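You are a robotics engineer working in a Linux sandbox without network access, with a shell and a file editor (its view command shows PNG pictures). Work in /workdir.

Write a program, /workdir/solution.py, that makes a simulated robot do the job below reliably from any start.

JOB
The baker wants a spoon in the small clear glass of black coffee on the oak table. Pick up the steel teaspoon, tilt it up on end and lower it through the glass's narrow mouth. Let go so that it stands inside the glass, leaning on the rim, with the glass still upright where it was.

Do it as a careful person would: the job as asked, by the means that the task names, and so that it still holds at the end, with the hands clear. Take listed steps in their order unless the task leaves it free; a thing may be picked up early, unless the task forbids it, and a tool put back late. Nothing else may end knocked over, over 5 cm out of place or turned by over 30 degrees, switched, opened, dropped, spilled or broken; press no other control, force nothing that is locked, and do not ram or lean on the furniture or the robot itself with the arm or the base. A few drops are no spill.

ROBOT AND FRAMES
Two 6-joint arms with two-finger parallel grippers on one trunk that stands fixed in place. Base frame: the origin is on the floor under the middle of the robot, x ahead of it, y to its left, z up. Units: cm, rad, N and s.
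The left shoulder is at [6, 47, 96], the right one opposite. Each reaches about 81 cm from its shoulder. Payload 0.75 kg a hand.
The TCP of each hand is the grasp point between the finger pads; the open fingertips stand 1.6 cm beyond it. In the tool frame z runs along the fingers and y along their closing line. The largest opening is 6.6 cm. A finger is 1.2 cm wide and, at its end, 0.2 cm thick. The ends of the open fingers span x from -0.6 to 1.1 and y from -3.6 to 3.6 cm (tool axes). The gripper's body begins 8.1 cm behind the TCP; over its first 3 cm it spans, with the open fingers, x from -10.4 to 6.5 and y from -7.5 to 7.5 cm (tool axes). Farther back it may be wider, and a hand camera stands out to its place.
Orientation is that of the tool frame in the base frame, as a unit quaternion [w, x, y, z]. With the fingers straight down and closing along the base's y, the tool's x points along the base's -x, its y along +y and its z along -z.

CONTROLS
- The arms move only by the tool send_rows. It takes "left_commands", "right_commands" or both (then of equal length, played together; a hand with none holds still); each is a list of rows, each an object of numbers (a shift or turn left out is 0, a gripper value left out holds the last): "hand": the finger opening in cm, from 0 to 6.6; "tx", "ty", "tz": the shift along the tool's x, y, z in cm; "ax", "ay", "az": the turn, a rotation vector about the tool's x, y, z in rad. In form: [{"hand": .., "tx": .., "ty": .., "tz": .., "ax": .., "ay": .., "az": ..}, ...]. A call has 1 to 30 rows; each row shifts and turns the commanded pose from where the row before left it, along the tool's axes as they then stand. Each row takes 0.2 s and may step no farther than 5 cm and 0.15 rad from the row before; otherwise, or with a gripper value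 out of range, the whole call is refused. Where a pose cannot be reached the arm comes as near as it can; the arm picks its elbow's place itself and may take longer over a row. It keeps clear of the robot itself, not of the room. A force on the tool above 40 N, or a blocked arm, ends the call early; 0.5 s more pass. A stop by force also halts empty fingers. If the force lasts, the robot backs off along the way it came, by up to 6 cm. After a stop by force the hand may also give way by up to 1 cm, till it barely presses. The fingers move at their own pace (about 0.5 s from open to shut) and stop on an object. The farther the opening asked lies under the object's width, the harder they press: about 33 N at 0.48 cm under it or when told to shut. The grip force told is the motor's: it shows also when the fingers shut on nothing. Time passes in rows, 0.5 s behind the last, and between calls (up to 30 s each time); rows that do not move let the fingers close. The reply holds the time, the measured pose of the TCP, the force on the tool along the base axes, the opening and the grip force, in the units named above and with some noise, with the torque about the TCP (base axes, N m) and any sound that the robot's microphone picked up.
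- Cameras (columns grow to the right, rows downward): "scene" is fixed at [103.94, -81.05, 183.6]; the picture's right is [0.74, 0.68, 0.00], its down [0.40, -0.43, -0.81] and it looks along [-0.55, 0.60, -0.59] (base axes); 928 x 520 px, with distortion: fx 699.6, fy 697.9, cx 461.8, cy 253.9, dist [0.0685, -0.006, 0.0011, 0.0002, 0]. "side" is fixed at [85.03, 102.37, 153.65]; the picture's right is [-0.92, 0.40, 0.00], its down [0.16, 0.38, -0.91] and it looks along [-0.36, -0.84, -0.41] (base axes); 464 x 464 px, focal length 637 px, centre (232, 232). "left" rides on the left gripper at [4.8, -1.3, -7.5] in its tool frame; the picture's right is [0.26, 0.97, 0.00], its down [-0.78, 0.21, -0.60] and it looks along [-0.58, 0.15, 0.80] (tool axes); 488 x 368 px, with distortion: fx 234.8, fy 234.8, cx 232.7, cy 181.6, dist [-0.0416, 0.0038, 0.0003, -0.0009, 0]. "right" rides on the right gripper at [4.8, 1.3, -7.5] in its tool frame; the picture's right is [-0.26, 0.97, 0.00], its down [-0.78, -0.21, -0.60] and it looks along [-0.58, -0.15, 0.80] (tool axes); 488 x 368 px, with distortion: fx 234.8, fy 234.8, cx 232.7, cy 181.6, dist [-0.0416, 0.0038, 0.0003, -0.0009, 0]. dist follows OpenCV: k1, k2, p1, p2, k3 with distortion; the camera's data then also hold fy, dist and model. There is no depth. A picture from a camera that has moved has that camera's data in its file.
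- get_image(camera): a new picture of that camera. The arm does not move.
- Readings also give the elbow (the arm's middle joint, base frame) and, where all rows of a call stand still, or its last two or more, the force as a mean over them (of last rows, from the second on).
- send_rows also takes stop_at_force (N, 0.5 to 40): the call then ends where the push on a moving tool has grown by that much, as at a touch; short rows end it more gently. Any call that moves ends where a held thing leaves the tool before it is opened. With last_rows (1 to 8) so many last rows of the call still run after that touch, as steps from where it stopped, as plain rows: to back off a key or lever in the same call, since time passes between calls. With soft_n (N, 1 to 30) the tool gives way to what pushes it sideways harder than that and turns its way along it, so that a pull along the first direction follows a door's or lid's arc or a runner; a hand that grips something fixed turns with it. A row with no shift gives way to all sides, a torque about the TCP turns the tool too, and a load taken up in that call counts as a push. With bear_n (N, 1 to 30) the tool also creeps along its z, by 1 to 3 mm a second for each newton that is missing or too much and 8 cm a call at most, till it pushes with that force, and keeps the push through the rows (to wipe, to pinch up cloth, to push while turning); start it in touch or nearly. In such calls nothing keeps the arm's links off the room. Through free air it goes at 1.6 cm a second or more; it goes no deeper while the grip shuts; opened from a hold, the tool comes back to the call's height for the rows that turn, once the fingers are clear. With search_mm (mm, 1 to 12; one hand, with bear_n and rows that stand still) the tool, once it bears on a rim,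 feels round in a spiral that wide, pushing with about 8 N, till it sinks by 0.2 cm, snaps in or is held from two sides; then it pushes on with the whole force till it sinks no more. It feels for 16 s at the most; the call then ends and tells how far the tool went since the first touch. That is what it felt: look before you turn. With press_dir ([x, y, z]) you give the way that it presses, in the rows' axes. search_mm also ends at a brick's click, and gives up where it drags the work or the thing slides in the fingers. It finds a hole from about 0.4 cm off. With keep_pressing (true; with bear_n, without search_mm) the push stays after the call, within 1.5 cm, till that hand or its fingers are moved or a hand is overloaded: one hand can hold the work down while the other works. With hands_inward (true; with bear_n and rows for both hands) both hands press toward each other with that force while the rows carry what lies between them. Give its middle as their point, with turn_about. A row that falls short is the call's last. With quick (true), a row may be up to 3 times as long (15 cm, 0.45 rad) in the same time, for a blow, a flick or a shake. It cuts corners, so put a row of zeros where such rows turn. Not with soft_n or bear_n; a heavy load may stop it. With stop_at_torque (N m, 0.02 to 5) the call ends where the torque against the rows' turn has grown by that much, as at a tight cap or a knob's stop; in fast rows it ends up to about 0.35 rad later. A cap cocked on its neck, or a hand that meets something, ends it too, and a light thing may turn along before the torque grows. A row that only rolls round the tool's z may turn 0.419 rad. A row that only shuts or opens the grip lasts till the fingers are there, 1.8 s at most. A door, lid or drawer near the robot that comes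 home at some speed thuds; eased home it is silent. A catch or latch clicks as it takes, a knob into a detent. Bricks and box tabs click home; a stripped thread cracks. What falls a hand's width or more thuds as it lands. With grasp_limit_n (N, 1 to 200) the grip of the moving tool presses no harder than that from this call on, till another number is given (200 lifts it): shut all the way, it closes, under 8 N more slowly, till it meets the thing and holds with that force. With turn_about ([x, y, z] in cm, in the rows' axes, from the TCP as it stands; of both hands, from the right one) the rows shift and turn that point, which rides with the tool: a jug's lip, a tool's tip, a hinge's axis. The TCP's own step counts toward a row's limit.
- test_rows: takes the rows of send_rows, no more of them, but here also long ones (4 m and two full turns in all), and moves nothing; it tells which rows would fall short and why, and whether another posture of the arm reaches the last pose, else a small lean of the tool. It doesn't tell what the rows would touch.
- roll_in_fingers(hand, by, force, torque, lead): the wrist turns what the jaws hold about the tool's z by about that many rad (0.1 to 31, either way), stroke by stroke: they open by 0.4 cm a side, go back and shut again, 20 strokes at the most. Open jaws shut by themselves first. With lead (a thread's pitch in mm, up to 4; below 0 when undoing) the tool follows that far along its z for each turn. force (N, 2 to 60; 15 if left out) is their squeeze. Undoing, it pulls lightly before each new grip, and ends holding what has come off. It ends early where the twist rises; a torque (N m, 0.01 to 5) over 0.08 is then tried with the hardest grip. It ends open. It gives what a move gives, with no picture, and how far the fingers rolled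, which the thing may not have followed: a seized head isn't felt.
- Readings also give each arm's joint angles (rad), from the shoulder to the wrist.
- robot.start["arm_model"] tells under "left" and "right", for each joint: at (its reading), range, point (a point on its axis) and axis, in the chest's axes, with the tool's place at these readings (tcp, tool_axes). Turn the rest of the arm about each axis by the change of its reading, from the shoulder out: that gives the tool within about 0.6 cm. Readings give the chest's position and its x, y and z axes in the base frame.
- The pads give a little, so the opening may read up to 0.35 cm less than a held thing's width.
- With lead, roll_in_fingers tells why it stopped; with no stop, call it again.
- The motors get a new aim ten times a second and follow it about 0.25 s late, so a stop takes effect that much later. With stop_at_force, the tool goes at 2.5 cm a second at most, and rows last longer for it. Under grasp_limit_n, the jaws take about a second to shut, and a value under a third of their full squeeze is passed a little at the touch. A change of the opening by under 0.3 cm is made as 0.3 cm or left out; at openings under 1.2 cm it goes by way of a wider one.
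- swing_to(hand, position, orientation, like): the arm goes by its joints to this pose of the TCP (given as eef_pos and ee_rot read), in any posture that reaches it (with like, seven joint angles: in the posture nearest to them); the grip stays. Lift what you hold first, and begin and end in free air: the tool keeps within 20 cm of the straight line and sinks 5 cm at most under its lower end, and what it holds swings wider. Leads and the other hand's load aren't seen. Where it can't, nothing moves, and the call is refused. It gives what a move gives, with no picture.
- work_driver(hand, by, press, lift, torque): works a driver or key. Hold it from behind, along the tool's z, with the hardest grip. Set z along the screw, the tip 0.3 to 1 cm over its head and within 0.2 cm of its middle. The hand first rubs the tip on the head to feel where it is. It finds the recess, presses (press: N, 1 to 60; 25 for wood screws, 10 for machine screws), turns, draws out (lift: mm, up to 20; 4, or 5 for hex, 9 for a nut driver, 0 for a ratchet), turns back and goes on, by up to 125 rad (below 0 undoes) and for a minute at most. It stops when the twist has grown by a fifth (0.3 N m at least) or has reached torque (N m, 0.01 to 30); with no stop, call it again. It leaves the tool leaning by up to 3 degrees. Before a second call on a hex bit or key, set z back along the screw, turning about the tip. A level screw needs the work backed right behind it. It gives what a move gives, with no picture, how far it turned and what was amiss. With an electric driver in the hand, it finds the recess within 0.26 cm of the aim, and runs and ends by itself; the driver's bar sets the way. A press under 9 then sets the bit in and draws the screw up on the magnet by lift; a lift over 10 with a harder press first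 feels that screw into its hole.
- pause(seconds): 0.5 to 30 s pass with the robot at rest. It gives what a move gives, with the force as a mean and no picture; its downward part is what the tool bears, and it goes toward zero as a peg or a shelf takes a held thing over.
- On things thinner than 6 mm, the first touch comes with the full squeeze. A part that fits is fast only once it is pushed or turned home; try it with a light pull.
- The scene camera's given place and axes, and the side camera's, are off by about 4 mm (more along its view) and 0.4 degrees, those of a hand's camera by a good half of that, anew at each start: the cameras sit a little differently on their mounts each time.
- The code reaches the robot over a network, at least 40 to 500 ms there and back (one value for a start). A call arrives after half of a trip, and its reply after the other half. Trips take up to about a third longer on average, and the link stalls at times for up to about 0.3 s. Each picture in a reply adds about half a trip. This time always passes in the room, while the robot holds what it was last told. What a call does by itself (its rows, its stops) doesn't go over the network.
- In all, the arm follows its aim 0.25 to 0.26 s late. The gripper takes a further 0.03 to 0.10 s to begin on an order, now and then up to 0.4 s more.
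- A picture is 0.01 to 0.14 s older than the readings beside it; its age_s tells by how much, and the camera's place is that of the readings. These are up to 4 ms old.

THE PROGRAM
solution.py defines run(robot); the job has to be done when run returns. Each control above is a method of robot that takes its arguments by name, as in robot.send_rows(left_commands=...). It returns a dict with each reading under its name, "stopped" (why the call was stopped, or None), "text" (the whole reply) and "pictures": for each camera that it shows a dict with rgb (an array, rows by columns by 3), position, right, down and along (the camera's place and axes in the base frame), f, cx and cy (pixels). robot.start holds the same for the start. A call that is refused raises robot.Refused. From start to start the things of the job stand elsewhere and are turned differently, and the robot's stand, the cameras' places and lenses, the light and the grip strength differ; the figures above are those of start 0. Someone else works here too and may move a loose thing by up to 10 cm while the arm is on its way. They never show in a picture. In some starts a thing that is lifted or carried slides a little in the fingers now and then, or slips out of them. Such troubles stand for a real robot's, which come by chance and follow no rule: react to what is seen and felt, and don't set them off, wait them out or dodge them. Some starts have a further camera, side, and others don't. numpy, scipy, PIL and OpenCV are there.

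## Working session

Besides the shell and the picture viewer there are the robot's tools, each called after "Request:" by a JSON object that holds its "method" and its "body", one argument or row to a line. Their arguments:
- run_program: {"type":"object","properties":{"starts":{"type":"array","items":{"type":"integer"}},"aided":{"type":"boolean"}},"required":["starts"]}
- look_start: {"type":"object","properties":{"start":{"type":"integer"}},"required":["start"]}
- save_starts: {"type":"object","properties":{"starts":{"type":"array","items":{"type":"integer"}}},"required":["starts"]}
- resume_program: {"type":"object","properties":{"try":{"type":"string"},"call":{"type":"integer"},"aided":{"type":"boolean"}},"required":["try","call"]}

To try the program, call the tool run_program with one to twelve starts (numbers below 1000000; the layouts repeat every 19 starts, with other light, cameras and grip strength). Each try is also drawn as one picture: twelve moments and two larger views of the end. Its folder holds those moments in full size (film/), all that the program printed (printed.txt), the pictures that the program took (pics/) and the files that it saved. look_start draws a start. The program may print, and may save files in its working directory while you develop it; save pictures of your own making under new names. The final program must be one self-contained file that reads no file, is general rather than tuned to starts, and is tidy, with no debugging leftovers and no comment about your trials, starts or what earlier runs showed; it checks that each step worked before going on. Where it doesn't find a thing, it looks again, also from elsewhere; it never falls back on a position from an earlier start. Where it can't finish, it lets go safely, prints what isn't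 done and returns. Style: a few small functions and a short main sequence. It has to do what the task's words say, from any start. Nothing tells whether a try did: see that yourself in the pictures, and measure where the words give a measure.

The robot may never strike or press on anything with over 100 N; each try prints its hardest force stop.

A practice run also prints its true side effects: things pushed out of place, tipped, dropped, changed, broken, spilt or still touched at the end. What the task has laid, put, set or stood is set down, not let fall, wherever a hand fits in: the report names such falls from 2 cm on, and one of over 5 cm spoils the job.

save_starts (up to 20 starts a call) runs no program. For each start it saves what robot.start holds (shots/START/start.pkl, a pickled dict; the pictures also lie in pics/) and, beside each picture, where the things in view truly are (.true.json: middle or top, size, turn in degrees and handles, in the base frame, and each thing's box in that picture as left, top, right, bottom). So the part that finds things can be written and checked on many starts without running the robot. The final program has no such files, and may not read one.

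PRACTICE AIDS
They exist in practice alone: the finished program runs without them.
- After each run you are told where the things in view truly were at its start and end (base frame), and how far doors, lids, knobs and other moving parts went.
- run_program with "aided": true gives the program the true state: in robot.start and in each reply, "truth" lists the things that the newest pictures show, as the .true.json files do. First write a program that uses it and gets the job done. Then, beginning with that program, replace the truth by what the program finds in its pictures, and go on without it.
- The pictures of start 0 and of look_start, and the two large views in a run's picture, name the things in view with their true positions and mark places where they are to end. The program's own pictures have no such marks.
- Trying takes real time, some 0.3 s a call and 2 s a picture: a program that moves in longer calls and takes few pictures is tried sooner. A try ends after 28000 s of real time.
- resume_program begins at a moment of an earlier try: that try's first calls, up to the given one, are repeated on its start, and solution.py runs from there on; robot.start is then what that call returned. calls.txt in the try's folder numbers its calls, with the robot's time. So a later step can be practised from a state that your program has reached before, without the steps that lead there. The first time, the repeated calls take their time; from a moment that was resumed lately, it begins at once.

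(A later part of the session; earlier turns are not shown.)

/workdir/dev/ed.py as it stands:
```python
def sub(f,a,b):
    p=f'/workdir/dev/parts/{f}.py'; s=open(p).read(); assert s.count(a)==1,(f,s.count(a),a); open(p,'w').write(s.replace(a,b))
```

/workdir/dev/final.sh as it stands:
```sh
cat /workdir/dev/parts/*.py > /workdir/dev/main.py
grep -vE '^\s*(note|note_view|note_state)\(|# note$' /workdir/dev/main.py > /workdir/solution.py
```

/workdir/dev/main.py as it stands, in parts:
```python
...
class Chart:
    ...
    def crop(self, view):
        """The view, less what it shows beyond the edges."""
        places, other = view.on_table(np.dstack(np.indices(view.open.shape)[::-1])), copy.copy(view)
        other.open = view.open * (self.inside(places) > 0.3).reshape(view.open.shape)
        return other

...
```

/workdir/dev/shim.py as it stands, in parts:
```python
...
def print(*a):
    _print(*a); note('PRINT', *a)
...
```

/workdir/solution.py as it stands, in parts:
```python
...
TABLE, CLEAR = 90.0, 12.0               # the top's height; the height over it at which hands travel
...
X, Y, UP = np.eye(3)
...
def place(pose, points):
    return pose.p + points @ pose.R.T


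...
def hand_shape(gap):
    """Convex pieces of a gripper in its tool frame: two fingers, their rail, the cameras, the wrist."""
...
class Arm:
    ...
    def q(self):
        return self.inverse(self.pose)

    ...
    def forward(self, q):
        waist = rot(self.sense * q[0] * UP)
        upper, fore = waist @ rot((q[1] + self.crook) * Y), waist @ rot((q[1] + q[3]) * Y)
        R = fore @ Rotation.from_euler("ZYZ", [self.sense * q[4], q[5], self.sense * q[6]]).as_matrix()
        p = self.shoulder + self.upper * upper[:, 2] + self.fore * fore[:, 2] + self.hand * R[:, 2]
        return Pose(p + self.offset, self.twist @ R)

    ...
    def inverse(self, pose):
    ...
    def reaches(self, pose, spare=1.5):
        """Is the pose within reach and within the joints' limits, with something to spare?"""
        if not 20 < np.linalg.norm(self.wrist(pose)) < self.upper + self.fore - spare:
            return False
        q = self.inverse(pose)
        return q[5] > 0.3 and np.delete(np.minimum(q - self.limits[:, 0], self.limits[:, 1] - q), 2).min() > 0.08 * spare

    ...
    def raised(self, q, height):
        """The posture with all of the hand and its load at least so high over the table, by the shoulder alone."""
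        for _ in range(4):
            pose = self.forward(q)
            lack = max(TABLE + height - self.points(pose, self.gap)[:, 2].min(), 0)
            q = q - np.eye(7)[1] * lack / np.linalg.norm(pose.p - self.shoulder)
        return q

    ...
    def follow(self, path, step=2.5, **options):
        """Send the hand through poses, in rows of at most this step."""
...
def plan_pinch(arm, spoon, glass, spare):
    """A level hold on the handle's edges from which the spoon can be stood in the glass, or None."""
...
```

```bash
cd /workdir && python - <<'EOF'
import sys; sys.path.insert(0,'dev')
from ed import sub
sub('2_seeing','''    """Poses in which the glass or the lying spoon may be; a spoon is tried every way round from its bowl, either side up."""''',
'''    """Poses in which the glass or the lying spoon may be; a spoon is tried every way round, either side up."""''')
sub('3_moving','''        self.upper, self.fore, self.hand = np.linalg.norm(np.diff([shoulder, elbow, wrist, model["tcp"]], axis=0), axis=1)
        self.crook = np.arctan2((elbow - shoulder) @ np.cross(model["axis"][1], UP), (elbow - shoulder)[2]) - model["at"][1]
''','''        links = np.diff([shoulder, elbow, wrist, model["tcp"]], axis=0)
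        self.upper, self.fore, self.hand = np.linalg.norm(links, axis=1)
        self.crook = np.arctan2(links[0] @ np.cross(model["axis"][1], UP), links[0, 2]) - model["at"][1]
''')
sub('3_moving','''        return q[5] > 0.3 and np.delete(np.minimum(q - self.limits[:, 0], self.limits[:, 1] - q), 2).min() > 0.08 * spare
''','''        room = np.minimum(q - self.limits[:, 0], self.limits[:, 1] - q)
        return q[5] > 0.3 and np.delete(room, 2).min() > 0.08 * spare
''')
sub('3_moving','''        return [place(self.pose, piece) for piece in hand_shape(self.gap)] + [np.vstack(housings[i:i + 2]) for i in (0, 1)]
''','''        hand = [place(self.pose, piece) for piece in hand_shape(self.gap)]
        return hand + [np.vstack(housings[:2]), np.vstack(housings[1:])]
''')
sub('3_moving','''            self.follow([self.forward(self.raised(self.q + (q - self.q) * t, CLEAR)) for t in np.linspace(0, 1, 13)], 3.5)
''','''            self.follow([self.forward(self.raised(posture, CLEAR)) for posture in np.linspace(self.q, q, 13)], 3.5)
''')
sub('4_planning','''        if crowding < 1.2 - 0.3 * spare and hand[:, 2].min() > TABLE + 2 and all(arm.reaches(end, spare) for end in ends):
            strain = max(0.4 / arm.inverse(end)[5] + (not arm.reaches(end, 3.0)) for end in ends)
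            plans.append((abs(lean - 12) / 8 + 3 * crowding + strain + np.linalg.norm(arm.inverse(ends[1]) - arm.q), ends[0]))
''','''        clear = crowding < 1.2 - 0.3 * spare and hand[:, 2].min() > TABLE + 2
        if clear and all(arm.reaches(end, spare) for end in ends):
            strain = max(0.4 / arm.inverse(end)[5] + (not arm.reaches(end, 3.0)) for end in ends)
            way = np.linalg.norm(arm.inverse(ends[1]) - arm.q)
            plans.append((abs(lean - 12) / 8 + 3 * crowding + strain + way, ends[0]))
''')
sub('4_planning','''    """How to straddle the handle where it stands off the table, and a short slide to a place where it can be pinched."""''',
'''    """How to straddle the handle where it stands off the table, and a short slide to where it can be pinched."""''')
sub('5_job','''            hold = plan_pinch(self.arm, self.spoon, self.glass, 3.0) or plan_pinch(self.arm, self.spoon, self.glass, 1.5)
''','''            hold = (plan_pinch(self.arm, self.spoon, self.glass, 3.0)
                    or plan_pinch(self.arm, self.spoon, self.glass, 1.5))
''')
EOF
sh dev/final.sh; awk 'length>120{print FNR": "length}' solution.py; python -c "import solution; print('ok')"; grep -n "open(\|truth\|note\|print(" solution.py; md5sum solution.py
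```

```text
ok
871:        print(f"Setback: {why}.")
879:    print("The spoon stands in the glass." if done else "Not done: the spoon was not seen standing in the glass.")
f267eeed5c3a3661a151c06d0704ee71  solution.py
```

Request:
{"method": "run_program", "body": {
  "starts": [1001,1002,1003,1004,1005,1006,1007,1008,1009,1010,1011,1012],
  "aided": false
}}

```text
start 1001: the program ran to its end; ended at 138 s after 82 calls; force stops 0; side effects: none; picture: runs/025_start1001/film.png
truly, at the start (base frame, cm): teaspoon middle [59.3, 21.0, 90.7], turned 161.0 degrees; coffee glass middle [49.4, 6.5, 94.3], turned 128.0 degrees
truly, at the end (base frame, cm): teaspoon middle [50.8, 6.3, 96.4], turned 169.0 degrees; coffee glass middle [49.4, 6.5, 94.3], turned 128.0 degrees
truly, parts that move: probe thermometer button slides from 0 (shut) to 4 (open) mm: -0 at the start, -0 to -0 on the way, -0 at the end
The spoon stands in the glass.

start 1002: the program ran to its end; ended at 161 s after 94 calls; force stops 0; side effects: none; picture: runs/025_start1002/film.png
truly, at the start (base frame, cm): teaspoon middle [50.2, 9.9, 90.7], turned -141.0 degrees; coffee glass middle [55.1, -6.0, 94.3], turned -153.0 degrees
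truly, at the end (base frame, cm): teaspoon middle [56.2, -7.0, 96.4], turned 136.0 degrees; coffee glass middle [55.1, -6.0, 94.3], turned -153.0 degrees
truly, parts that move: probe thermometer button slides from 0 (shut) to 4 (open) mm: -0 at the start, -0 to -0 on the way, -0 at the end
Setback: the spoon is not where it was.
The spoon stands in the glass.

start 1003: the program ran to its end; ended at 119 s after 74 calls; force stops 0; side effects: none; picture: runs/025_start1003/film.png
truly, at the start (base frame, cm): teaspoon middle [62.8, 20.2, 90.7], turned -47.0 degrees; coffee glass middle [47.3, 4.2, 94.3], turned 159.0 degrees
truly, at the end (base frame, cm): teaspoon middle [48.8, 4.2, 96.4], turned 179.0 degrees; coffee glass middle [47.3, 4.2, 94.3], turned 159.0 degrees
truly, parts that move: probe thermometer button slides from 0 (shut) to 4 (open) mm: -0 at the start, -0 to -0 on the way, -0 at the end
Setback: the spoon is not where it was.
The spoon stands in the glass.

start 1004: the program ran to its end; ended at 114 s after 69 calls; force stops 0; side effects: none; picture: runs/025_start1004/film.png
truly, at the start (base frame, cm): teaspoon middle [47.6, 20.2, 90.7], turned -32.0 degrees; coffee glass middle [62.3, 6.2, 94.3], turned 160.0 degrees
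truly, at the end (base frame, cm): teaspoon middle [63.6, 5.5, 96.4], turned 151.0 degrees; coffee glass middle [62.3, 6.2, 94.3], turned 160.0 degrees
truly, parts that move: probe thermometer button slides from 0 (shut) to 4 (open) mm: -0 at the start, -0 to -0 on the way, -0 at the end
The spoon stands in the glass.

start 1005: the program ran to its end; ended at 152 s after 84 calls; force stops 0; side effects: none; picture: runs/025_start1005/film.png
truly, at the start (base frame, cm): teaspoon middle [59.0, 23.2, 90.7], turned 110.0 degrees; coffee glass middle [56.5, -1.2, 94.3], turned -131.0 degrees
truly, at the end (base frame, cm): teaspoon middle [57.7, -2.0, 96.6], turned 142.0 degrees; coffee glass middle [56.5, -1.2, 94.3], turned -131.0 degrees
truly, parts that move: probe thermometer button slides from 0 (shut) to 4 (open) mm: -0 at the start, -0 to -0 on the way, -0 at the end
The spoon stands in the glass.

start 1006: the program ran to its end; ended at 137 s after 83 calls; force stops 0; side effects: none; picture: runs/025_start1006/film.png
truly, at the start (base frame, cm): teaspoon middle [53.8, 14.1, 90.7], turned 51.0 degrees; coffee glass middle [61.9, 7.3, 94.3], turned 111.0 degrees
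truly, at the end (base frame, cm): teaspoon middle [62.8, 6.2, 96.4], turned 129.0 degrees; coffee glass middle [61.9, 7.3, 94.3], turned 111.0 degrees
truly, parts that move: probe thermometer button slides from 0 (shut) to 4 (open) mm: -0 at the start, -0 to -0 on the way, -0 at the end
The spoon stands in the glass.

start 1007: the program ran to its end; ended at 201 s after 118 calls; force stops 0; side effects: none; picture: runs/025_start1007/film.png
truly, at the start (base frame, cm): teaspoon middle [63.4, 13.6, 90.7], turned 57.0 degrees; coffee glass middle [48.9, -2.6, 94.3], turned 52.0 degrees; flour brush middle [64.4, -10.6, 93.9], turned 50.0 degrees
truly, at the end (base frame, cm): teaspoon middle [49.3, -4.0, 96.4], turned 106.0 degrees; coffee glass middle [48.9, -2.6, 94.3], turned 52.0 degrees
truly, parts that move: probe thermometer button slides from 0 (shut) to 4 (open) mm: -0 at the start, -0 to -0 on the way, -0 at the end
The spoon stands in the glass.

start 1008: the program ran to its end; ended at 199 s after 123 calls; force stops 0; side effects: none; picture: runs/025_start1008/film.png
truly, at the start (base frame, cm): teaspoon middle [57.7, 18.1, 90.7], turned 70.0 degrees; coffee glass middle [58.8, -0.6, 94.3], turned -58.0 degrees
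truly, at the end (base frame, cm): teaspoon middle [60.4, -1.7, 96.9], turned 160.0 degrees; coffee glass middle [58.8, -0.6, 94.3], turned -58.0 degrees
truly, parts that move: probe thermometer button slides from 0 (shut) to 4 (open) mm: -0 at the start, -0 to -0 on the way, -0 at the end
Setback: the spoon slipped out of the fingers.
The spoon stands in the glass.

start 1009: the program ran to its end; ended at 163 s after 94 calls; force stops 0; side effects: none; picture: runs/025_start1009/film.png
truly, at the start (base frame, cm): teaspoon middle [63.3, 13.9, 90.7], turned 129.0 degrees; coffee glass middle [61.2, 2.2, 94.3], turned -87.0 degrees
truly, at the end (base frame, cm): teaspoon middle [62.2, 1.2, 96.4], turned 131.0 degrees; coffee glass middle [61.2, 2.2, 94.3], turned -87.0 degrees
truly, parts that move: probe thermometer button slides from 0 (shut) to 4 (open) mm: -0 at the start, -0 to -0 on the way, -0 at the end
The spoon stands in the glass.

start 1010: the program ran to its end; ended at 123 s after 79 calls; force stops 0; side effects: none; picture: runs/025_start1010/film.png
truly, at the start (base frame, cm): teaspoon middle [58.1, 23.5, 90.7], turned 159.0 degrees; coffee glass middle [60.4, -1.1, 94.3], turned -77.0 degrees
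truly, at the end (base frame, cm): teaspoon middle [60.7, -2.6, 96.4], turned 110.0 degrees; coffee glass middle [60.4, -1.1, 94.3], turned -77.0 degrees
truly, parts that move: probe thermometer button slides from 0 (shut) to 4 (open) mm: -0 at the start, -0 to -0 on the way, -0 at the end
The spoon stands in the glass.

start 1011: the program ran to its end; ended at 231 s after 139 calls; force stops 3, the hardest at 40 N; side effects: none; picture: runs/025_start1011/film.png
truly, at the start (base frame, cm): teaspoon middle [59.3, 17.2, 90.7], turned 23.0 degrees; coffee glass middle [56.9, -4.9, 94.3], turned -86.0 degrees
truly, at the end (base frame, cm): teaspoon middle [58.1, -5.7, 96.4], turned 147.0 degrees; coffee glass middle [56.9, -4.9, 94.3], turned -86.0 degrees
truly, parts that move: probe thermometer button slides from 0 (shut) to 4 (open) mm: -0 at the start, -0 to -0 on the way, -0 at the end
Setback: the spoon slipped out of the fingers.
Setback: the left arm was stopped: stopped in row 1 (left hand): the force on the tool passed its limit at 40 N (the readings are from after the stop); the commanded pose is now the measured one.
Setback: the left arm was stopped: stopped in row 4 (left hand): the force on the tool passed its limit at 40 N (the readings are from after the stop); the commanded pose is now the measured one.
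Setback: the left arm was stopped: stopped in row 4 (left hand): the force on the tool passed its limit at 40 N (the readings are from after the stop); the commanded pose is now the measured one.
The spoon stands in the glass.

start 1012: the program ran to its end; ended at 157 s after 98 calls; force stops 0; side effects: none; picture: runs/025_start1012/film.png
truly, at the start (base frame, cm): teaspoon middle [53.2, 30.2, 90.7], turned -134.0 degrees; coffee glass middle [54.1, -3.0, 94.3], turned 67.0 degrees
truly, at the end (base frame, cm): teaspoon middle [55.5, -3.3, 96.4], turned 162.0 degrees; coffee glass middle [54.1, -3.0, 94.3], turned 67.0 degrees
truly, parts that move: probe thermometer button slides from 0 (shut) to 4 (open) mm: -0 at the start, -0 to -0 on the way, -0 at the end
Setback: the spoon is not where it was.
The spoon stands in the glass.
```

View /workdir/runs/025_start1011/film.png

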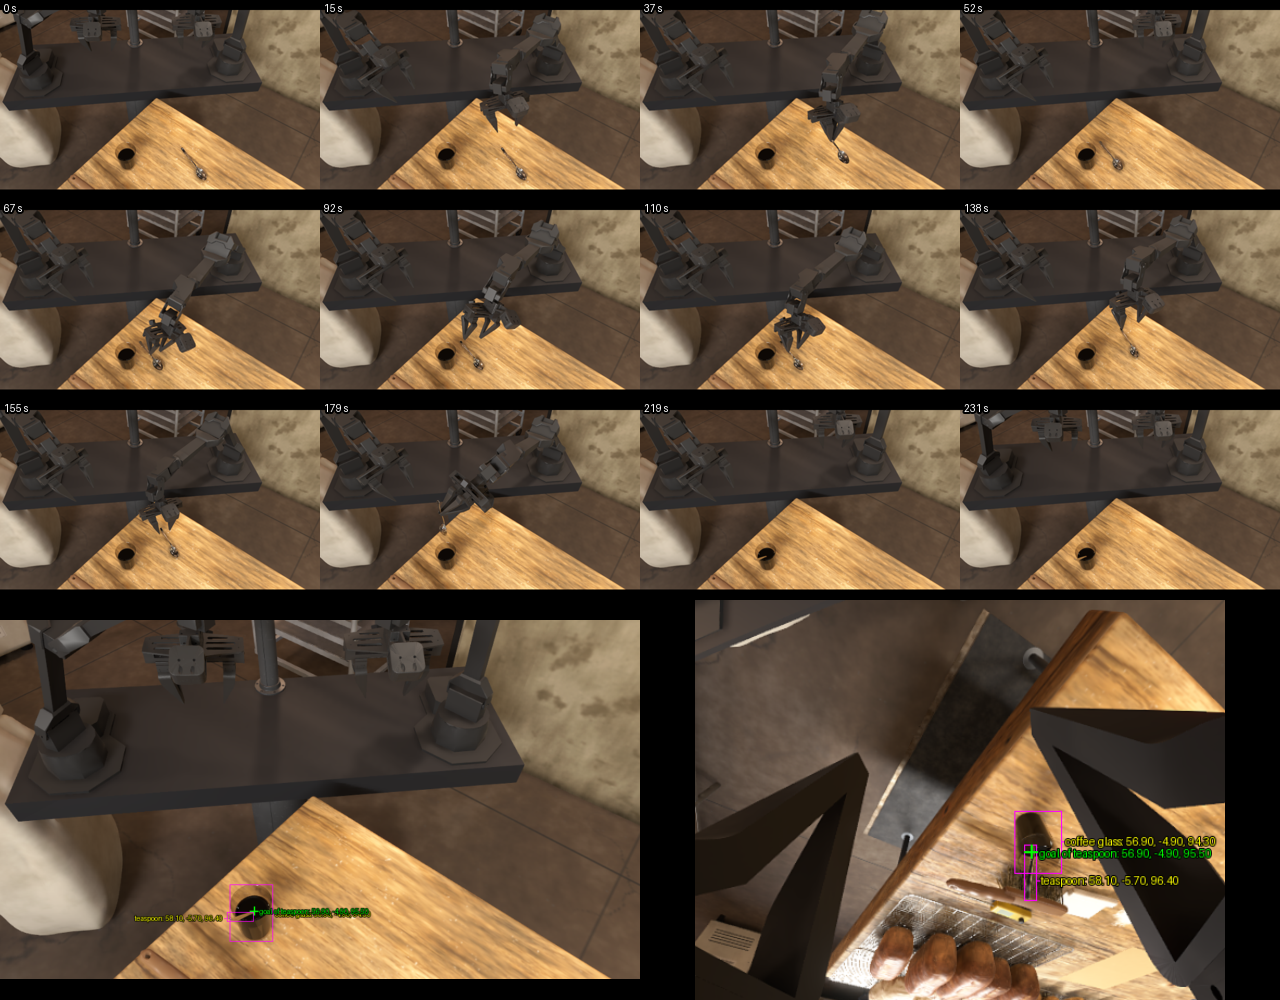

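```bash
cd /workdir/runs/025_start1011 && ls . film pics | head -120; cat calls.txt | cut -c1-220
```

```text
.:
calls.txt
film
film.png
pics
printed.txt
solution.py

film:
00_0s.png
01_15s.png
02_37s.png
03_52s.png
04_67s.png
05_92s.png
06_110s.png
07_138s.png
08_155s.png
09_179s.png
10_219s.png
11_231s.png

pics:
000_left.json
000_left.png
000_right.json
000_right.png
000_scene.json
000_scene.png
000_side.json
000_side.png
001_right.json
001_right.png
002_scene.json
002_scene.png
006_left.json
006_left.png
007_scene.json
007_scene.png
010_scene.json
010_scene.png
011_right.json
011_right.png
012_left.json
012_left.png
016_scene.json
016_scene.png
017_right.json
017_right.png
018_left.json
018_left.png
032_scene.json
032_scene.png
033_right.json
033_right.png
041_scene.json
041_scene.png
042_right.json
042_right.png
043_left.json
043_left.png
044_scene.json
044_scene.png
047_scene.json
047_scene.png
048_right.json
048_right.png
049_left.json
049_left.png
053_scene.json
053_scene.png
054_right.json
054_right.png
055_left.json
055_left.png
074_left.json
074_left.png
075_scene.json
075_scene.png
078_scene.json
078_scene.png
079_right.json
079_right.png
080_left.json
080_left.png
088_scene.json
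088_scene.png
089_right.json
089_right.png
090_left.json
090_left.png
109_left.json
109_left.png
110_scene.json
110_scene.png
114_scene.json
114_scene.png
115_right.json
115_right.png
116_left.json
116_left.png
121_scene.json
121_scene.png
122_right.json
122_right.png
123_left.json
123_left.png
132_scene.json
132_scene.png
133_right.json
133_right.png
137_left.json
137_left.png
138_scene.json
138_scene.png
139_right.json
139_right.png
143_scene.json
143_scene.png
144_right.json
1 0.4 s get_image
2 1.4 s get_image
3 6.4 s send_rows
4 7.7 s send_rows
5 8.1 s get_image
6 9.2 s get_image
7 14.8 s send_rows
8 15.2 s get_image
9 15.8 s get_image
10 17.0 s get_image
11 19.1 s send_rows
12 21.0 s send_rows
13 21.4 s get_image
14 22.1 s get_image
15 23.5 s get_image
16 25.5 s send_rows
17 26.9 s send_rows
18 28.1 s send_rows
19 29.4 s send_rows
20 30.7 s send_rows
21 32.2 s send_rows
22 34.1 s send_rows
23 35.4 s send_rows
24 37.5 s send_rows
25 38.8 s send_rows
26 39.2 s get_image
27 39.8 s get_image
28 44.3 s send_rows
29 45.6 s send_rows
30 46.9 s send_rows
31 50.4 s send_rows
32 51.6 s send_rows
33 52.0 s get_image
34 52.6 s get_image
35 54.2 s get_image
36 55.5 s get_image
37 60.8 s send_rows
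38 61.2 s get_image
39 61.8 s get_image
40 63.1 s get_image
41 65.3 s send_rows
42 67.4 s send_rows
43 67.8 s get_image
44 68.5 s get_image
45 69.8 s get_image
46 72.0 s send_rows
47 73.5 s send_rows
48 74.8 s send_rows
49 76.1 s send_rows
50 77.4 s send_rows
51 78.7 s send_rows
52 80.5 s send_rows
53 81.7 s send_rows
54 83.0 s send_rows
55 84.5 s send_rows
56 86.1 s send_rows
57 88.0 s send_rows
58 89.2 s send_rows
59 90.7 s send_rows
60 91.1 s get_image
61 92.3 s get_image
62 98.1 s send_rows
63 98.5 s get_image
64 99.1 s get_image
65 100.9 s get_image
66 103.8 s send_rows
67 105.9 s send_rows
68 107.2 s send_rows
69 108.5 s send_rows
70 109.8 s send_rows
71 110.2 s get_image
72 110.8 s get_image
73 112.4 s get_image
74 114.8 s send_rows
75 116.3 s send_rows
76 117.5 s send_rows
77 118.8 s send_rows
78 120.1 s send_rows
79 121.4 s send_rows
80 122.7 s send_rows
81 124.6 s send_rows
82 125.8 s send_rows
83 129.2 s send_rows
84 130.9 s send_rows
85 133.1 s send_rows
86 134.6 s send_rows
87 136.6 s send_rows
88 136.9 s get_image
89 138.2 s get_image
90 144.5 s send_rows
91 145.7 s send_rows
92 146.1 s get_image
93 146.8 s get_image
94 148.5 s get_image
95 151.1 s send_rows
96 153.0 s send_rows
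97 154.2 s send_rows
98 154.6 s get_image
99 155.3 s get_image
100 156.9 s get_image
101 159.1 s send_rows
102 160.4 s send_rows
103 161.8 s send_rows
104 163.1 s send_rows
105 164.9 s send_rows
106 166.2 s send_rows
107 168.3 s send_rows
108 168.7 s get_image
109 169.3 s get_image
110 176.6 s send_rows
111 178.1 s send_rows
112 178.5 s get_image
113 179.3 s get_image
114 180.0 s get_image
115 183.4 s send_rows
116 184.9 s send_rows
117 186.2 s send_rows
118 186.6 s get_image
119 187.3 s get_image
120 192.2 s send_rows
121 192.6 s get_image
122 193.2 s get_image
123 198.5 s send_rows
124 200.6 s send_rows
125 201.9 s send_rows
126 203.3 s send_rows
127 204.8 s send_rows
128 205.2 s get_image
129 205.8 s get_image
130 209.0 s send_rows
131 211.3 s send_rows
132 213.0 s send_rows
133 218.9 s send_rows
134 219.3 s get_image
135 219.9 s get_image
136 225.0 s send_rows
137 226.3 s send_rows
138 229.8 s send_rows
139 231.1 s send_rows
```

```bash
cd /workdir && cat dev/shim.py; cat dev/lg.sh; cat runs/025_start1011/printed.txt; python - <<'EOF'
from PIL import Image
import glob
fs=['runs/025_start1011/film/04_67s.png','runs/025_start1011/film/05_92s.png','runs/025_start1011/film/06_110s.png','runs/025_start1011/film/07_138s.png']
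ims=[Image.open(f).convert('RGB') for f in fs]
print(ims[0].size)
w,h=ims[0].size
o=Image.new('RGB',(2*w,2*h))
for i,im in enumerate(ims): o.paste(im,((i%2)*w,(i//2)*h))
o.save('/tmp/a.png')
EOF
ls runs/025_start1011/pics | grep png | tr '\n' ' '
```

```text
# ---- development shim
import pickle as _pickle
np.set_printoptions(precision=2, suppress=True, linewidth=200)
_STATES = []; _TRUTH = {}; _LOG = []; _VIEWS = []
def note(*a):
    _LOG.append(' '.join(str(round(float(x), 2) if isinstance(x, (float, np.floating)) else x) for x in a))
_print = print
def print(*a):
    _print(*a); note('PRINT', *a)
def note_view(job, camera, view):
    _VIEWS.append(dict(camera=camera, n=view.number, pose=tuple(view.pose), truth=dict(_TRUTH), glass=job.glass, bodies={a.side: a.body() for a in (job.arm, job.watcher)},
                       arms={a.side: (tuple(a.pose), a.gap, a.load and tuple(a.load)) for a in (job.arm, job.watcher)}))
    note('   view', camera, view.number)
def note_state(job, views, was, spoon):
    _STATES.append(dict(views=[v.number for v in views], backdrops=[[v.number for v in b] for b in job.backdrops], was=was and tuple(was), spoon=spoon and tuple(spoon),
                        tool=tuple(job.arm.pose), gap=job.arm.gap, glass=job.glass, truth=dict(_TRUTH)))
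class _Spy:
    def __init__(s, robot): s.r = robot; s.start = robot.start; s.Refused = robot.Refused; s.last = {}
    def __getattr__(s, name):
        def call(**k):
            r = getattr(s.r, name)(**k)
            if name == 'send_rows':
                extra = [l for l in r['text'].split('\n') if not l.startswith(('time_s', 'left_', 'right_', 'chest', 'truth', 'left joints', 'right joints'))]
                if extra: note('      TEXT', ' | '.join(extra)[:400])
            if name == 'get_image':
                for t in r.get('truth') or []:
                    _TRUTH[t['name']] = t
                    key = (t.get('centre'), t.get('yaw'), t.get('tilt'))
                    if t['name'] in ('teaspoon', 'coffee glass') and s.last.get(t['name']) != key:
                        note('   TRUTH', t['name'], *key, t['foot_top_z']); s.last[t['name']] = key
            return r
        return call
_run, _init, _PICS = run, View.__init__, []
def _view_init(self, picture):
    _init(self, picture); self.number = len(_PICS); _PICS.append(picture)
View.__init__ = _view_init
def run(robot):
    try:
        _run(_Spy(robot))
    finally:
        _pickle.dump(dict(pics=_PICS, views=_VIEWS, states=_STATES), open('data.pkl', 'wb'))
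        open('log.txt', 'w').write('\n'.join(_LOG))
grep -vE "^ +(view|to |left|right|tie [0-9]|travel)|track glass" /workdir/runs/$1/log.txt | sed -E 's/ +/ /g; s/np.int64//g; s/\[ /[/g; s/ \]/]/g' | cut -c1-170
Setback: the spoon slipped out of the fingers.
Setback: the left arm was stopped: stopped in row 1 (left hand): the force on the tool passed its limit at 40 N (the readings are from after the stop); the commanded pose is now the measured one.
Setback: the left arm was stopped: stopped in row 4 (left hand): the force on the tool passed its limit at 40 N (the readings are from after the stop); the commanded pose is now the measured one.
Setback: the left arm was stopped: stopped in row 4 (left hand): the force on the tool passed its limit at 40 N (the readings are from after the stop); the commanded pose is now the measured one.
The spoon stands in the glass.
(640, 400)
000_left.png 000_right.png 000_scene.png 000_side.png 001_right.png 002_scene.png 006_left.png 007_scene.png 010_scene.png 011_right.png 012_left.png 016_scene.png 017_right.png 018_left.png 032_scene.png 033_right.png 041_scene.png 042_right.png 043_left.png 044_scene.png 047_scene.png 048_right.png 049_left.png 053_scene.png 054_right.png 055_left.png 074_left.png 075_scene.png 078_scene.png 079_right.png 080_left.png 088_scene.png 089_right.png 090_left.png 109_left.png 110_scene.png 114_scene.png 115_right.png 116_left.png 121_scene.png 122_right.png 123_left.png 132_scene.png 133_right.png 137_left.png 138_scene.png 139_right.png 143_scene.png 144_right.png 146_scene.png 147_right.png 154_scene.png 155_right.png 161_scene.png 162_right.png 
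```

View /tmp/a.png

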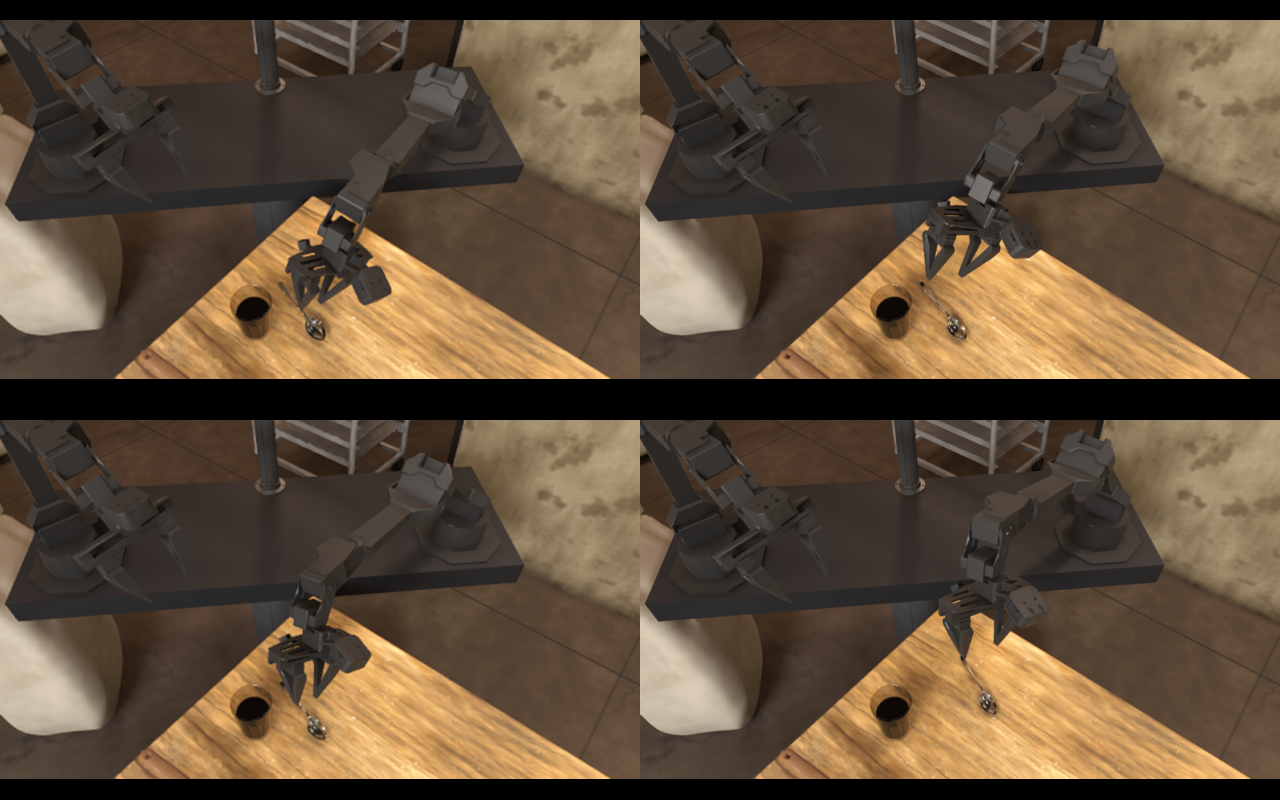

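```bash
cd /workdir && cp solution.py dev/final_025.py && cat > solution.py <<'EOF'
def run(robot):
    for l in robot.start["text"].split("\n"):
        if not l.startswith(("right_", "chest")): print(l[:400])
EOF
```

```text
(no output)
```

Request:
{"method": "resume_program", "body": {
  "try": "025_start1011",
  "call": 52,
  "aided": true
}}

```text
start 1011: the program ran to its end; ended at 81 s after 0 calls; force stops 0; side effects: none; picture: runs/026_start1011/film.png
truly, at the start (base frame, cm): teaspoon middle [59.3, 17.2, 90.7], turned 23.0 degrees; coffee glass middle [56.9, -4.9, 94.3], turned -86.0 degrees
truly, at the end (base frame, cm): teaspoon middle [54.8, 2.9, 90.7], turned 29.0 degrees; coffee glass middle [56.9, -4.9, 94.3], turned -86.0 degrees; flour brush middle [71.4, -10.6, 93.9], turned 50.0 degrees; white dough scraper middle [87.5, 5.8, 90.8], turned 55.0 degrees; probe thermometer middle [82.9, -14.7, 91.0], turned 45.0 degrees
truly, parts that move: probe thermometer button slides from 0 (shut) to 4 (open) mm: -0 at the start, -0 to -0 on the way, -0 at the end
time_s: 80.5
left_eef_pos: [56.27, 3.83, 92.04]
left_ee_rot: [0.105, -0.242, 0.943, -0.202]
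left_ft_force: [-13.5, 12.5, 8.0]
left_mean force: [-4.01, 5.16, 12.7]
left_wrist_torque: [-0.39, -0.17, 0.04]
left_finger_gap: 1.88
left_grasp_force: 0.1
left_joint angles: [0.689, 0.923, 0.0, 0.628, 0.075, 1.138, 1.175]
left_elbow: [27.2, 29.51, 109.4]
left joints allow a turn about the tool's z of: [4.189, -1.745]
```

Request:
{"method": "resume_program", "body": {
  "try": "025_start1011",
  "call": 54,
  "aided": true
}}

```text
start 1011: the program ran to its end; ended at 83 s after 0 calls; force stops 1, the hardest at 40 N; side effects: none; picture: runs/027_start1011/film.png
truly, at the start (base frame, cm): teaspoon middle [59.3, 17.2, 90.7], turned 23.0 degrees; coffee glass middle [56.9, -4.9, 94.3], turned -86.0 degrees
truly, at the end (base frame, cm): teaspoon middle [54.8, 3.1, 90.7], turned 28.0 degrees; coffee glass middle [56.9, -4.9, 94.3], turned -86.0 degrees; flour brush middle [71.4, -10.6, 93.9], turned 50.0 degrees; white dough scraper middle [87.5, 5.8, 90.8], turned 55.0 degrees; probe thermometer middle [82.9, -14.7, 91.0], turned 45.0 degrees
time_s: 83.0
left_eef_pos: [56.23, 3.78, 92.07]
left_ee_rot: [0.103, -0.242, 0.944, -0.201]
left_ft_force: [-8.5, 6.4, -2.6]
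left_mean force: [-7.91, 6.25, -2.21]
left_wrist_torque: [-0.34, -0.26, 0.02]
left_finger_gap: 1.95
left_grasp_force: 0.1
left_joint angles: [0.689, 0.925, 0.0, 0.621, 0.077, 1.143, 1.175]
left_elbow: [27.2, 29.51, 109.3]
left joints allow a turn about the tool's z of: [4.189, -1.745]
stops so far: 1, the hardest at 40 N
```

Request:
{"method": "resume_program", "body": {
  "try": "025_start1011",
  "call": 55,
  "aided": true
}}

```text
start 1011: the program ran to its end; ended at 85 s after 0 calls; force stops 2, the hardest at 40 N; side effects: none; picture: runs/028_start1011/film.png
truly, at the start (base frame, cm): teaspoon middle [59.3, 17.2, 90.7], turned 23.0 degrees; coffee glass middle [56.9, -4.9, 94.3], turned -86.0 degrees
truly, at the end (base frame, cm): teaspoon middle [54.8, 3.1, 90.7], turned 28.0 degrees; coffee glass middle [56.9, -4.9, 94.3], turned -86.0 degrees; flour brush middle [71.4, -10.6, 93.9], turned 50.0 degrees; white dough scraper middle [87.5, 5.8, 90.8], turned 55.0 degrees; probe thermometer middle [82.9, -14.7, 91.0], turned 45.0 degrees
time_s: 84.5
left_eef_pos: [56.11, 3.94, 93.22]
left_ee_rot: [0.108, -0.242, 0.942, -0.206]
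left_ft_force: [-27.9, 22.5, -6.3]
left_wrist_torque: [-0.22, -0.3, 0.0]
left_finger_gap: 1.97
left_grasp_force: 0.1
left_joint angles: [0.689, 0.894, 0.0, 0.648, 0.073, 1.136, 1.175]
left_elbow: [26.9, 29.69, 110.09]
left joints allow a turn about the tool's z of: [4.189, -1.745]
stops so far: 2, the hardest at 40 N
stopped in row 4 (left hand): the force on the tool passed its limit at 40 N (the readings are from after the stop); the commanded pose is now the measured one
```

Request:
{"method": "resume_program", "body": {
  "try": "025_start1011",
  "call": 56,
  "aided": true
}}

```text
start 1011: the program ran to its end; ended at 86 s after 0 calls; force stops 3, the hardest at 40 N; side effects: none; picture: runs/029_start1011/film.png
truly, at the start (base frame, cm): teaspoon middle [59.3, 17.2, 90.7], turned 23.0 degrees; coffee glass middle [56.9, -4.9, 94.3], turned -86.0 degrees
truly, at the end (base frame, cm): teaspoon middle [54.8, 3.1, 90.7], turned 28.0 degrees; coffee glass middle [56.9, -4.9, 94.3], turned -86.0 degrees; flour brush middle [71.4, -10.6, 93.9], turned 50.0 degrees; white dough scraper middle [87.5, 5.8, 90.8], turned 55.0 degrees; probe thermometer middle [82.9, -14.7, 91.0], turned 45.0 degrees
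time_s: 86.1
left_eef_pos: [55.97, 4.03, 94.69]
left_ee_rot: [0.115, -0.241, 0.939, -0.216]
left_ft_force: [-16.6, 13.5, -2.7]
left_wrist_torque: [-0.25, -0.2, -0.02]
left_finger_gap: 1.97
left_grasp_force: 0.1
left_joint angles: [0.689, 0.853, 0.0, 0.681, 0.075, 1.119, 1.175]
left_elbow: [26.5, 30.09, 111.19]
left joints allow a turn about the tool's z of: [4.189, -1.745]
stops so far: 3, the hardest at 40 N
stopped in row 4 (left hand): the force on the tool passed its limit at 40 N (the readings are from after the stop); the commanded pose is now the measured one
```

```bash
cd /workdir && cp dev/final_025.py solution.py && md5sum solution.py
```

```text
f267eeed5c3a3661a151c06d0704ee71  solution.py
```

```bash
cd /workdir && cat > dev/ends.py <<'EOF'
import sys,glob,json,numpy as np
from PIL import Image, ImageDraw
dirs=sorted(glob.glob(f'/workdir/runs/{sys.argv[1]}_start*'))
o=Image.new('RGB',(4*400,3*330))
for i,d in enumerate(dirs):
    im=Image.open(sorted(glob.glob(d+'/pics/*_right.png'))[-1]).convert('RGB')
    w,h=im.size
    im=im.crop((w//2-100,h//2-135,w//2+100,h//2+30)).resize((400,330),Image.LANCZOS)
    ImageDraw.Draw(im).text((4,4),d.split('start')[-1],fill=(255,255,0))
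    o.paste(im,((i%4)*400,(i//4)*330))
o.save('/tmp/a.png')
EOF
python dev/ends.py 025
```

```text
(no output)
```

View /tmp/a.png

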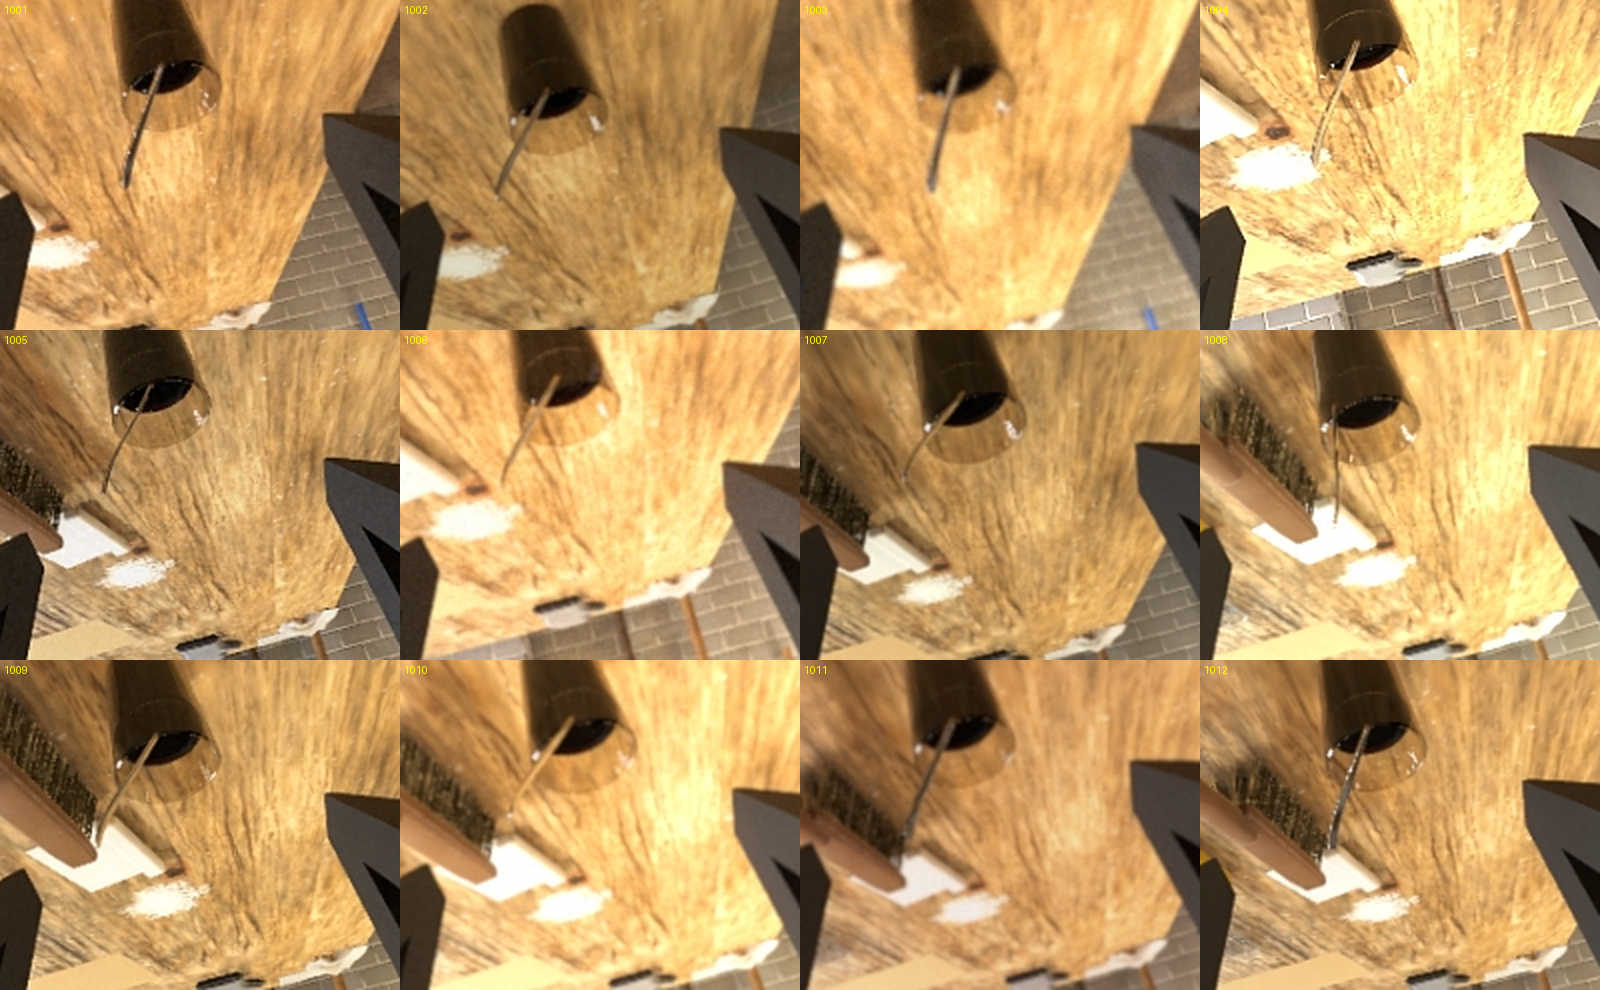

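Request:
{"method": "run_program", "body": {
  "starts": [2013,2014,2015,2016,2017,2018,2019,2020,2021,2022,2023,2024],
  "aided": false
}}

```text
start 2013: the program ran to its end; ended at 143 s after 79 calls; force stops 0; side effects: none; picture: runs/030_start2013/film.png
truly, at the start (base frame, cm): teaspoon middle [53.8, 14.1, 90.7], turned 51.0 degrees; coffee glass middle [61.9, 7.3, 94.3], turned 111.0 degrees
truly, at the end (base frame, cm): teaspoon middle [62.4, 5.9, 96.4], turned 121.0 degrees; coffee glass middle [61.9, 7.3, 94.3], turned 111.0 degrees
truly, parts that move: probe thermometer button slides from 0 (shut) to 4 (open) mm: -0 at the start, -0 to -0 on the way, -0 at the end
The spoon stands in the glass.

start 2014: the program ran to its end; ended at 148 s after 88 calls; force stops 0; side effects: none; picture: runs/030_start2014/film.png
truly, at the start (base frame, cm): teaspoon middle [63.4, 13.6, 90.7], turned 57.0 degrees; coffee glass middle [48.9, -2.6, 94.3], turned 52.0 degrees
truly, at the end (base frame, cm): teaspoon middle [49.4, -4.0, 96.5], turned 101.0 degrees; coffee glass middle [48.9, -2.6, 94.3], turned 52.0 degrees
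truly, parts that move: probe thermometer button slides from 0 (shut) to 4 (open) mm: -0 at the start, -0 to -0 on the way, -0 at the end
The spoon stands in the glass.

start 2015: the program ran to its end; ended at 120 s after 87 calls; force stops 0; side effects: none; picture: runs/030_start2015/film.png
truly, at the start (base frame, cm): teaspoon middle [57.7, 18.1, 90.7], turned 70.0 degrees; coffee glass middle [58.8, -0.6, 94.3], turned -58.0 degrees
truly, at the end (base frame, cm): teaspoon middle [59.3, -2.6, 97.1], turned 129.0 degrees; coffee glass middle [58.8, -0.6, 94.3], turned -58.0 degrees
truly, parts that move: probe thermometer button slides from 0 (shut) to 4 (open) mm: -0 at the start, -0 to -0 on the way, -0 at the end
The spoon stands in the glass.

start 2016: the program ran to its end; ended at 166 s after 116 calls; force stops 0; side effects: none; picture: runs/030_start2016/film.png
truly, at the start (base frame, cm): teaspoon middle [63.3, 13.9, 90.7], turned 129.0 degrees; coffee glass middle [61.2, 2.2, 94.3], turned -87.0 degrees
truly, at the end (base frame, cm): teaspoon middle [62.2, 3.2, 96.4], turned -136.0 degrees; coffee glass middle [61.2, 2.2, 94.3], turned -87.0 degrees
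truly, parts that move: probe thermometer button slides from 0 (shut) to 4 (open) mm: -0 at the start, -0 to -0 on the way, -0 at the end
Setback: the spoon is not where it was.
The spoon stands in the glass.

start 2017: the program ran to its end; ended at 135 s after 80 calls; force stops 0; side effects: none; picture: runs/030_start2017/film.png
truly, at the start (base frame, cm): teaspoon middle [58.1, 23.5, 90.7], turned 159.0 degrees; coffee glass middle [60.4, -1.1, 94.3], turned -77.0 degrees
truly, at the end (base frame, cm): teaspoon middle [61.5, -2.1, 96.4], turned 141.0 degrees; coffee glass middle [60.5, -1.1, 94.3], turned -76.0 degrees
truly, parts that move: probe thermometer button slides from 0 (shut) to 4 (open) mm: -0 at the start, -0 to -0 on the way, -0 at the end
The spoon stands in the glass.

start 2018: the program ran to its end; ended at 112 s after 62 calls; force stops 0; side effects: none; picture: runs/030_start2018/film.png
truly, at the start (base frame, cm): teaspoon middle [59.3, 17.2, 90.7], turned 23.0 degrees; coffee glass middle [56.9, -4.9, 94.3], turned -86.0 degrees
truly, at the end (base frame, cm): teaspoon middle [57.7, -6.2, 96.4], turned 126.0 degrees; coffee glass middle [56.9, -4.9, 94.3], turned -86.0 degrees
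truly, parts that move: probe thermometer button slides from 0 (shut) to 4 (open) mm: -0 at the start, -0 to -0 on the way, -0 at the end
The spoon stands in the glass.

start 2019: the program ran to its end; ended at 94 s after 61 calls; force stops 0; side effects: none; picture: runs/030_start2019/film.png
truly, at the start (base frame, cm): teaspoon middle [53.2, 30.2, 90.7], turned -134.0 degrees; coffee glass middle [54.1, -3.0, 94.3], turned 67.0 degrees
truly, at the end (base frame, cm): teaspoon middle [55.4, -3.7, 96.4], turned 150.0 degrees; coffee glass middle [54.1, -3.0, 94.3], turned 67.0 degrees
truly, parts that move: probe thermometer button slides from 0 (shut) to 4 (open) mm: -0 at the start, -0 to -0 on the way, -0 at the end
The spoon stands in the glass.

start 2020: the program ran to its end; ended at 119 s after 77 calls; force stops 0; side effects: none; picture: runs/030_start2020/film.png
truly, at the start (base frame, cm): teaspoon middle [56.3, 22.1, 90.7], turned -30.0 degrees; coffee glass middle [49.4, 1.7, 94.3], turned 97.0 degrees
truly, at the end (base frame, cm): teaspoon middle [50.8, 1.5, 96.4], turned 171.0 degrees; coffee glass middle [49.4, 1.7, 94.3], turned 97.0 degrees
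truly, parts that move: probe thermometer button slides from 0 (shut) to 4 (open) mm: -0 at the start, -0 to -0 on the way, -0 at the end
Setback: the spoon slipped out of the fingers.
The spoon stands in the glass.

start 2021: the program ran to its end; ended at 139 s after 65 calls; force stops 0; side effects: none; picture: runs/030_start2021/film.png
truly, at the start (base frame, cm): teaspoon middle [62.4, 20.2, 90.7], turned -59.0 degrees; coffee glass middle [56.4, -0.1, 94.3], turned 40.0 degrees
truly, at the end (base frame, cm): teaspoon middle [57.8, -0.4, 96.5], turned 176.0 degrees; coffee glass middle [56.4, -0.1, 94.3], turned 40.0 degrees
truly, parts that move: probe thermometer button slides from 0 (shut) to 4 (open) mm: -0 at the start, -0 to -0 on the way, -0 at the end
The spoon stands in the glass.

start 2022: the program ran to its end; ended at 139 s after 83 calls; force stops 0; side effects: none; picture: runs/030_start2022/film.png
truly, at the start (base frame, cm): teaspoon middle [57.6, 12.7, 90.7], turned 134.0 degrees; coffee glass middle [44.9, 0.5, 94.3], turned 106.0 degrees
truly, at the end (base frame, cm): teaspoon middle [45.3, -0.9, 96.4], turned 107.0 degrees; coffee glass middle [44.9, 0.5, 94.3], turned 106.0 degrees
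truly, parts that move: probe thermometer button slides from 0 (shut) to 4 (open) mm: -0 at the start, -0 to -0 on the way, -0 at the end
The spoon stands in the glass.

start 2023: the program ran to its end; ended at 94 s after 63 calls; force stops 0; side effects: none; picture: runs/030_start2023/film.png
truly, at the start (base frame, cm): teaspoon middle [61.6, 15.1, 90.7], turned -31.0 degrees; coffee glass middle [54.0, 2.8, 94.3], turned 12.0 degrees
truly, at the end (base frame, cm): teaspoon middle [54.4, 1.4, 96.4], turned 108.0 degrees; coffee glass middle [54.0, 2.8, 94.3], turned 12.0 degrees
truly, parts that move: probe thermometer button slides from 0 (shut) to 4 (open) mm: -0 at the start, -0 to -0 on the way, -0 at the end
The spoon stands in the glass.

start 2024: the program ran to its end; ended at 203 s after 132 calls; force stops 0; side effects: none; picture: runs/030_start2024/film.png
truly, at the start (base frame, cm): teaspoon middle [55.7, 19.7, 90.7], turned 85.0 degrees; coffee glass middle [57.1, 0.4, 94.3], turned -124.0 degrees
truly, at the end (base frame, cm): teaspoon middle [58.1, -0.7, 96.4], turned 139.0 degrees; coffee glass middle [57.1, 0.4, 94.3], turned -124.0 degrees
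truly, parts that move: probe thermometer button slides from 0 (shut) to 4 (open) mm: -0 at the start, -0 to -0 on the way, -0 at the end
Setback: the spoon is not where it was.
Setback: the spoon slipped out of the fingers.
The spoon stands in the glass.
```

```bash
cd /workdir && sed -i 's/h\/\/2-135,w\/\/2+100,h\/\/2+30))/h\/\/2-175,w\/\/2+100,h\/\/2-10)).rotate(180)/' dev/ends.py && python dev/ends.py 030
```

```text
(no output)
```

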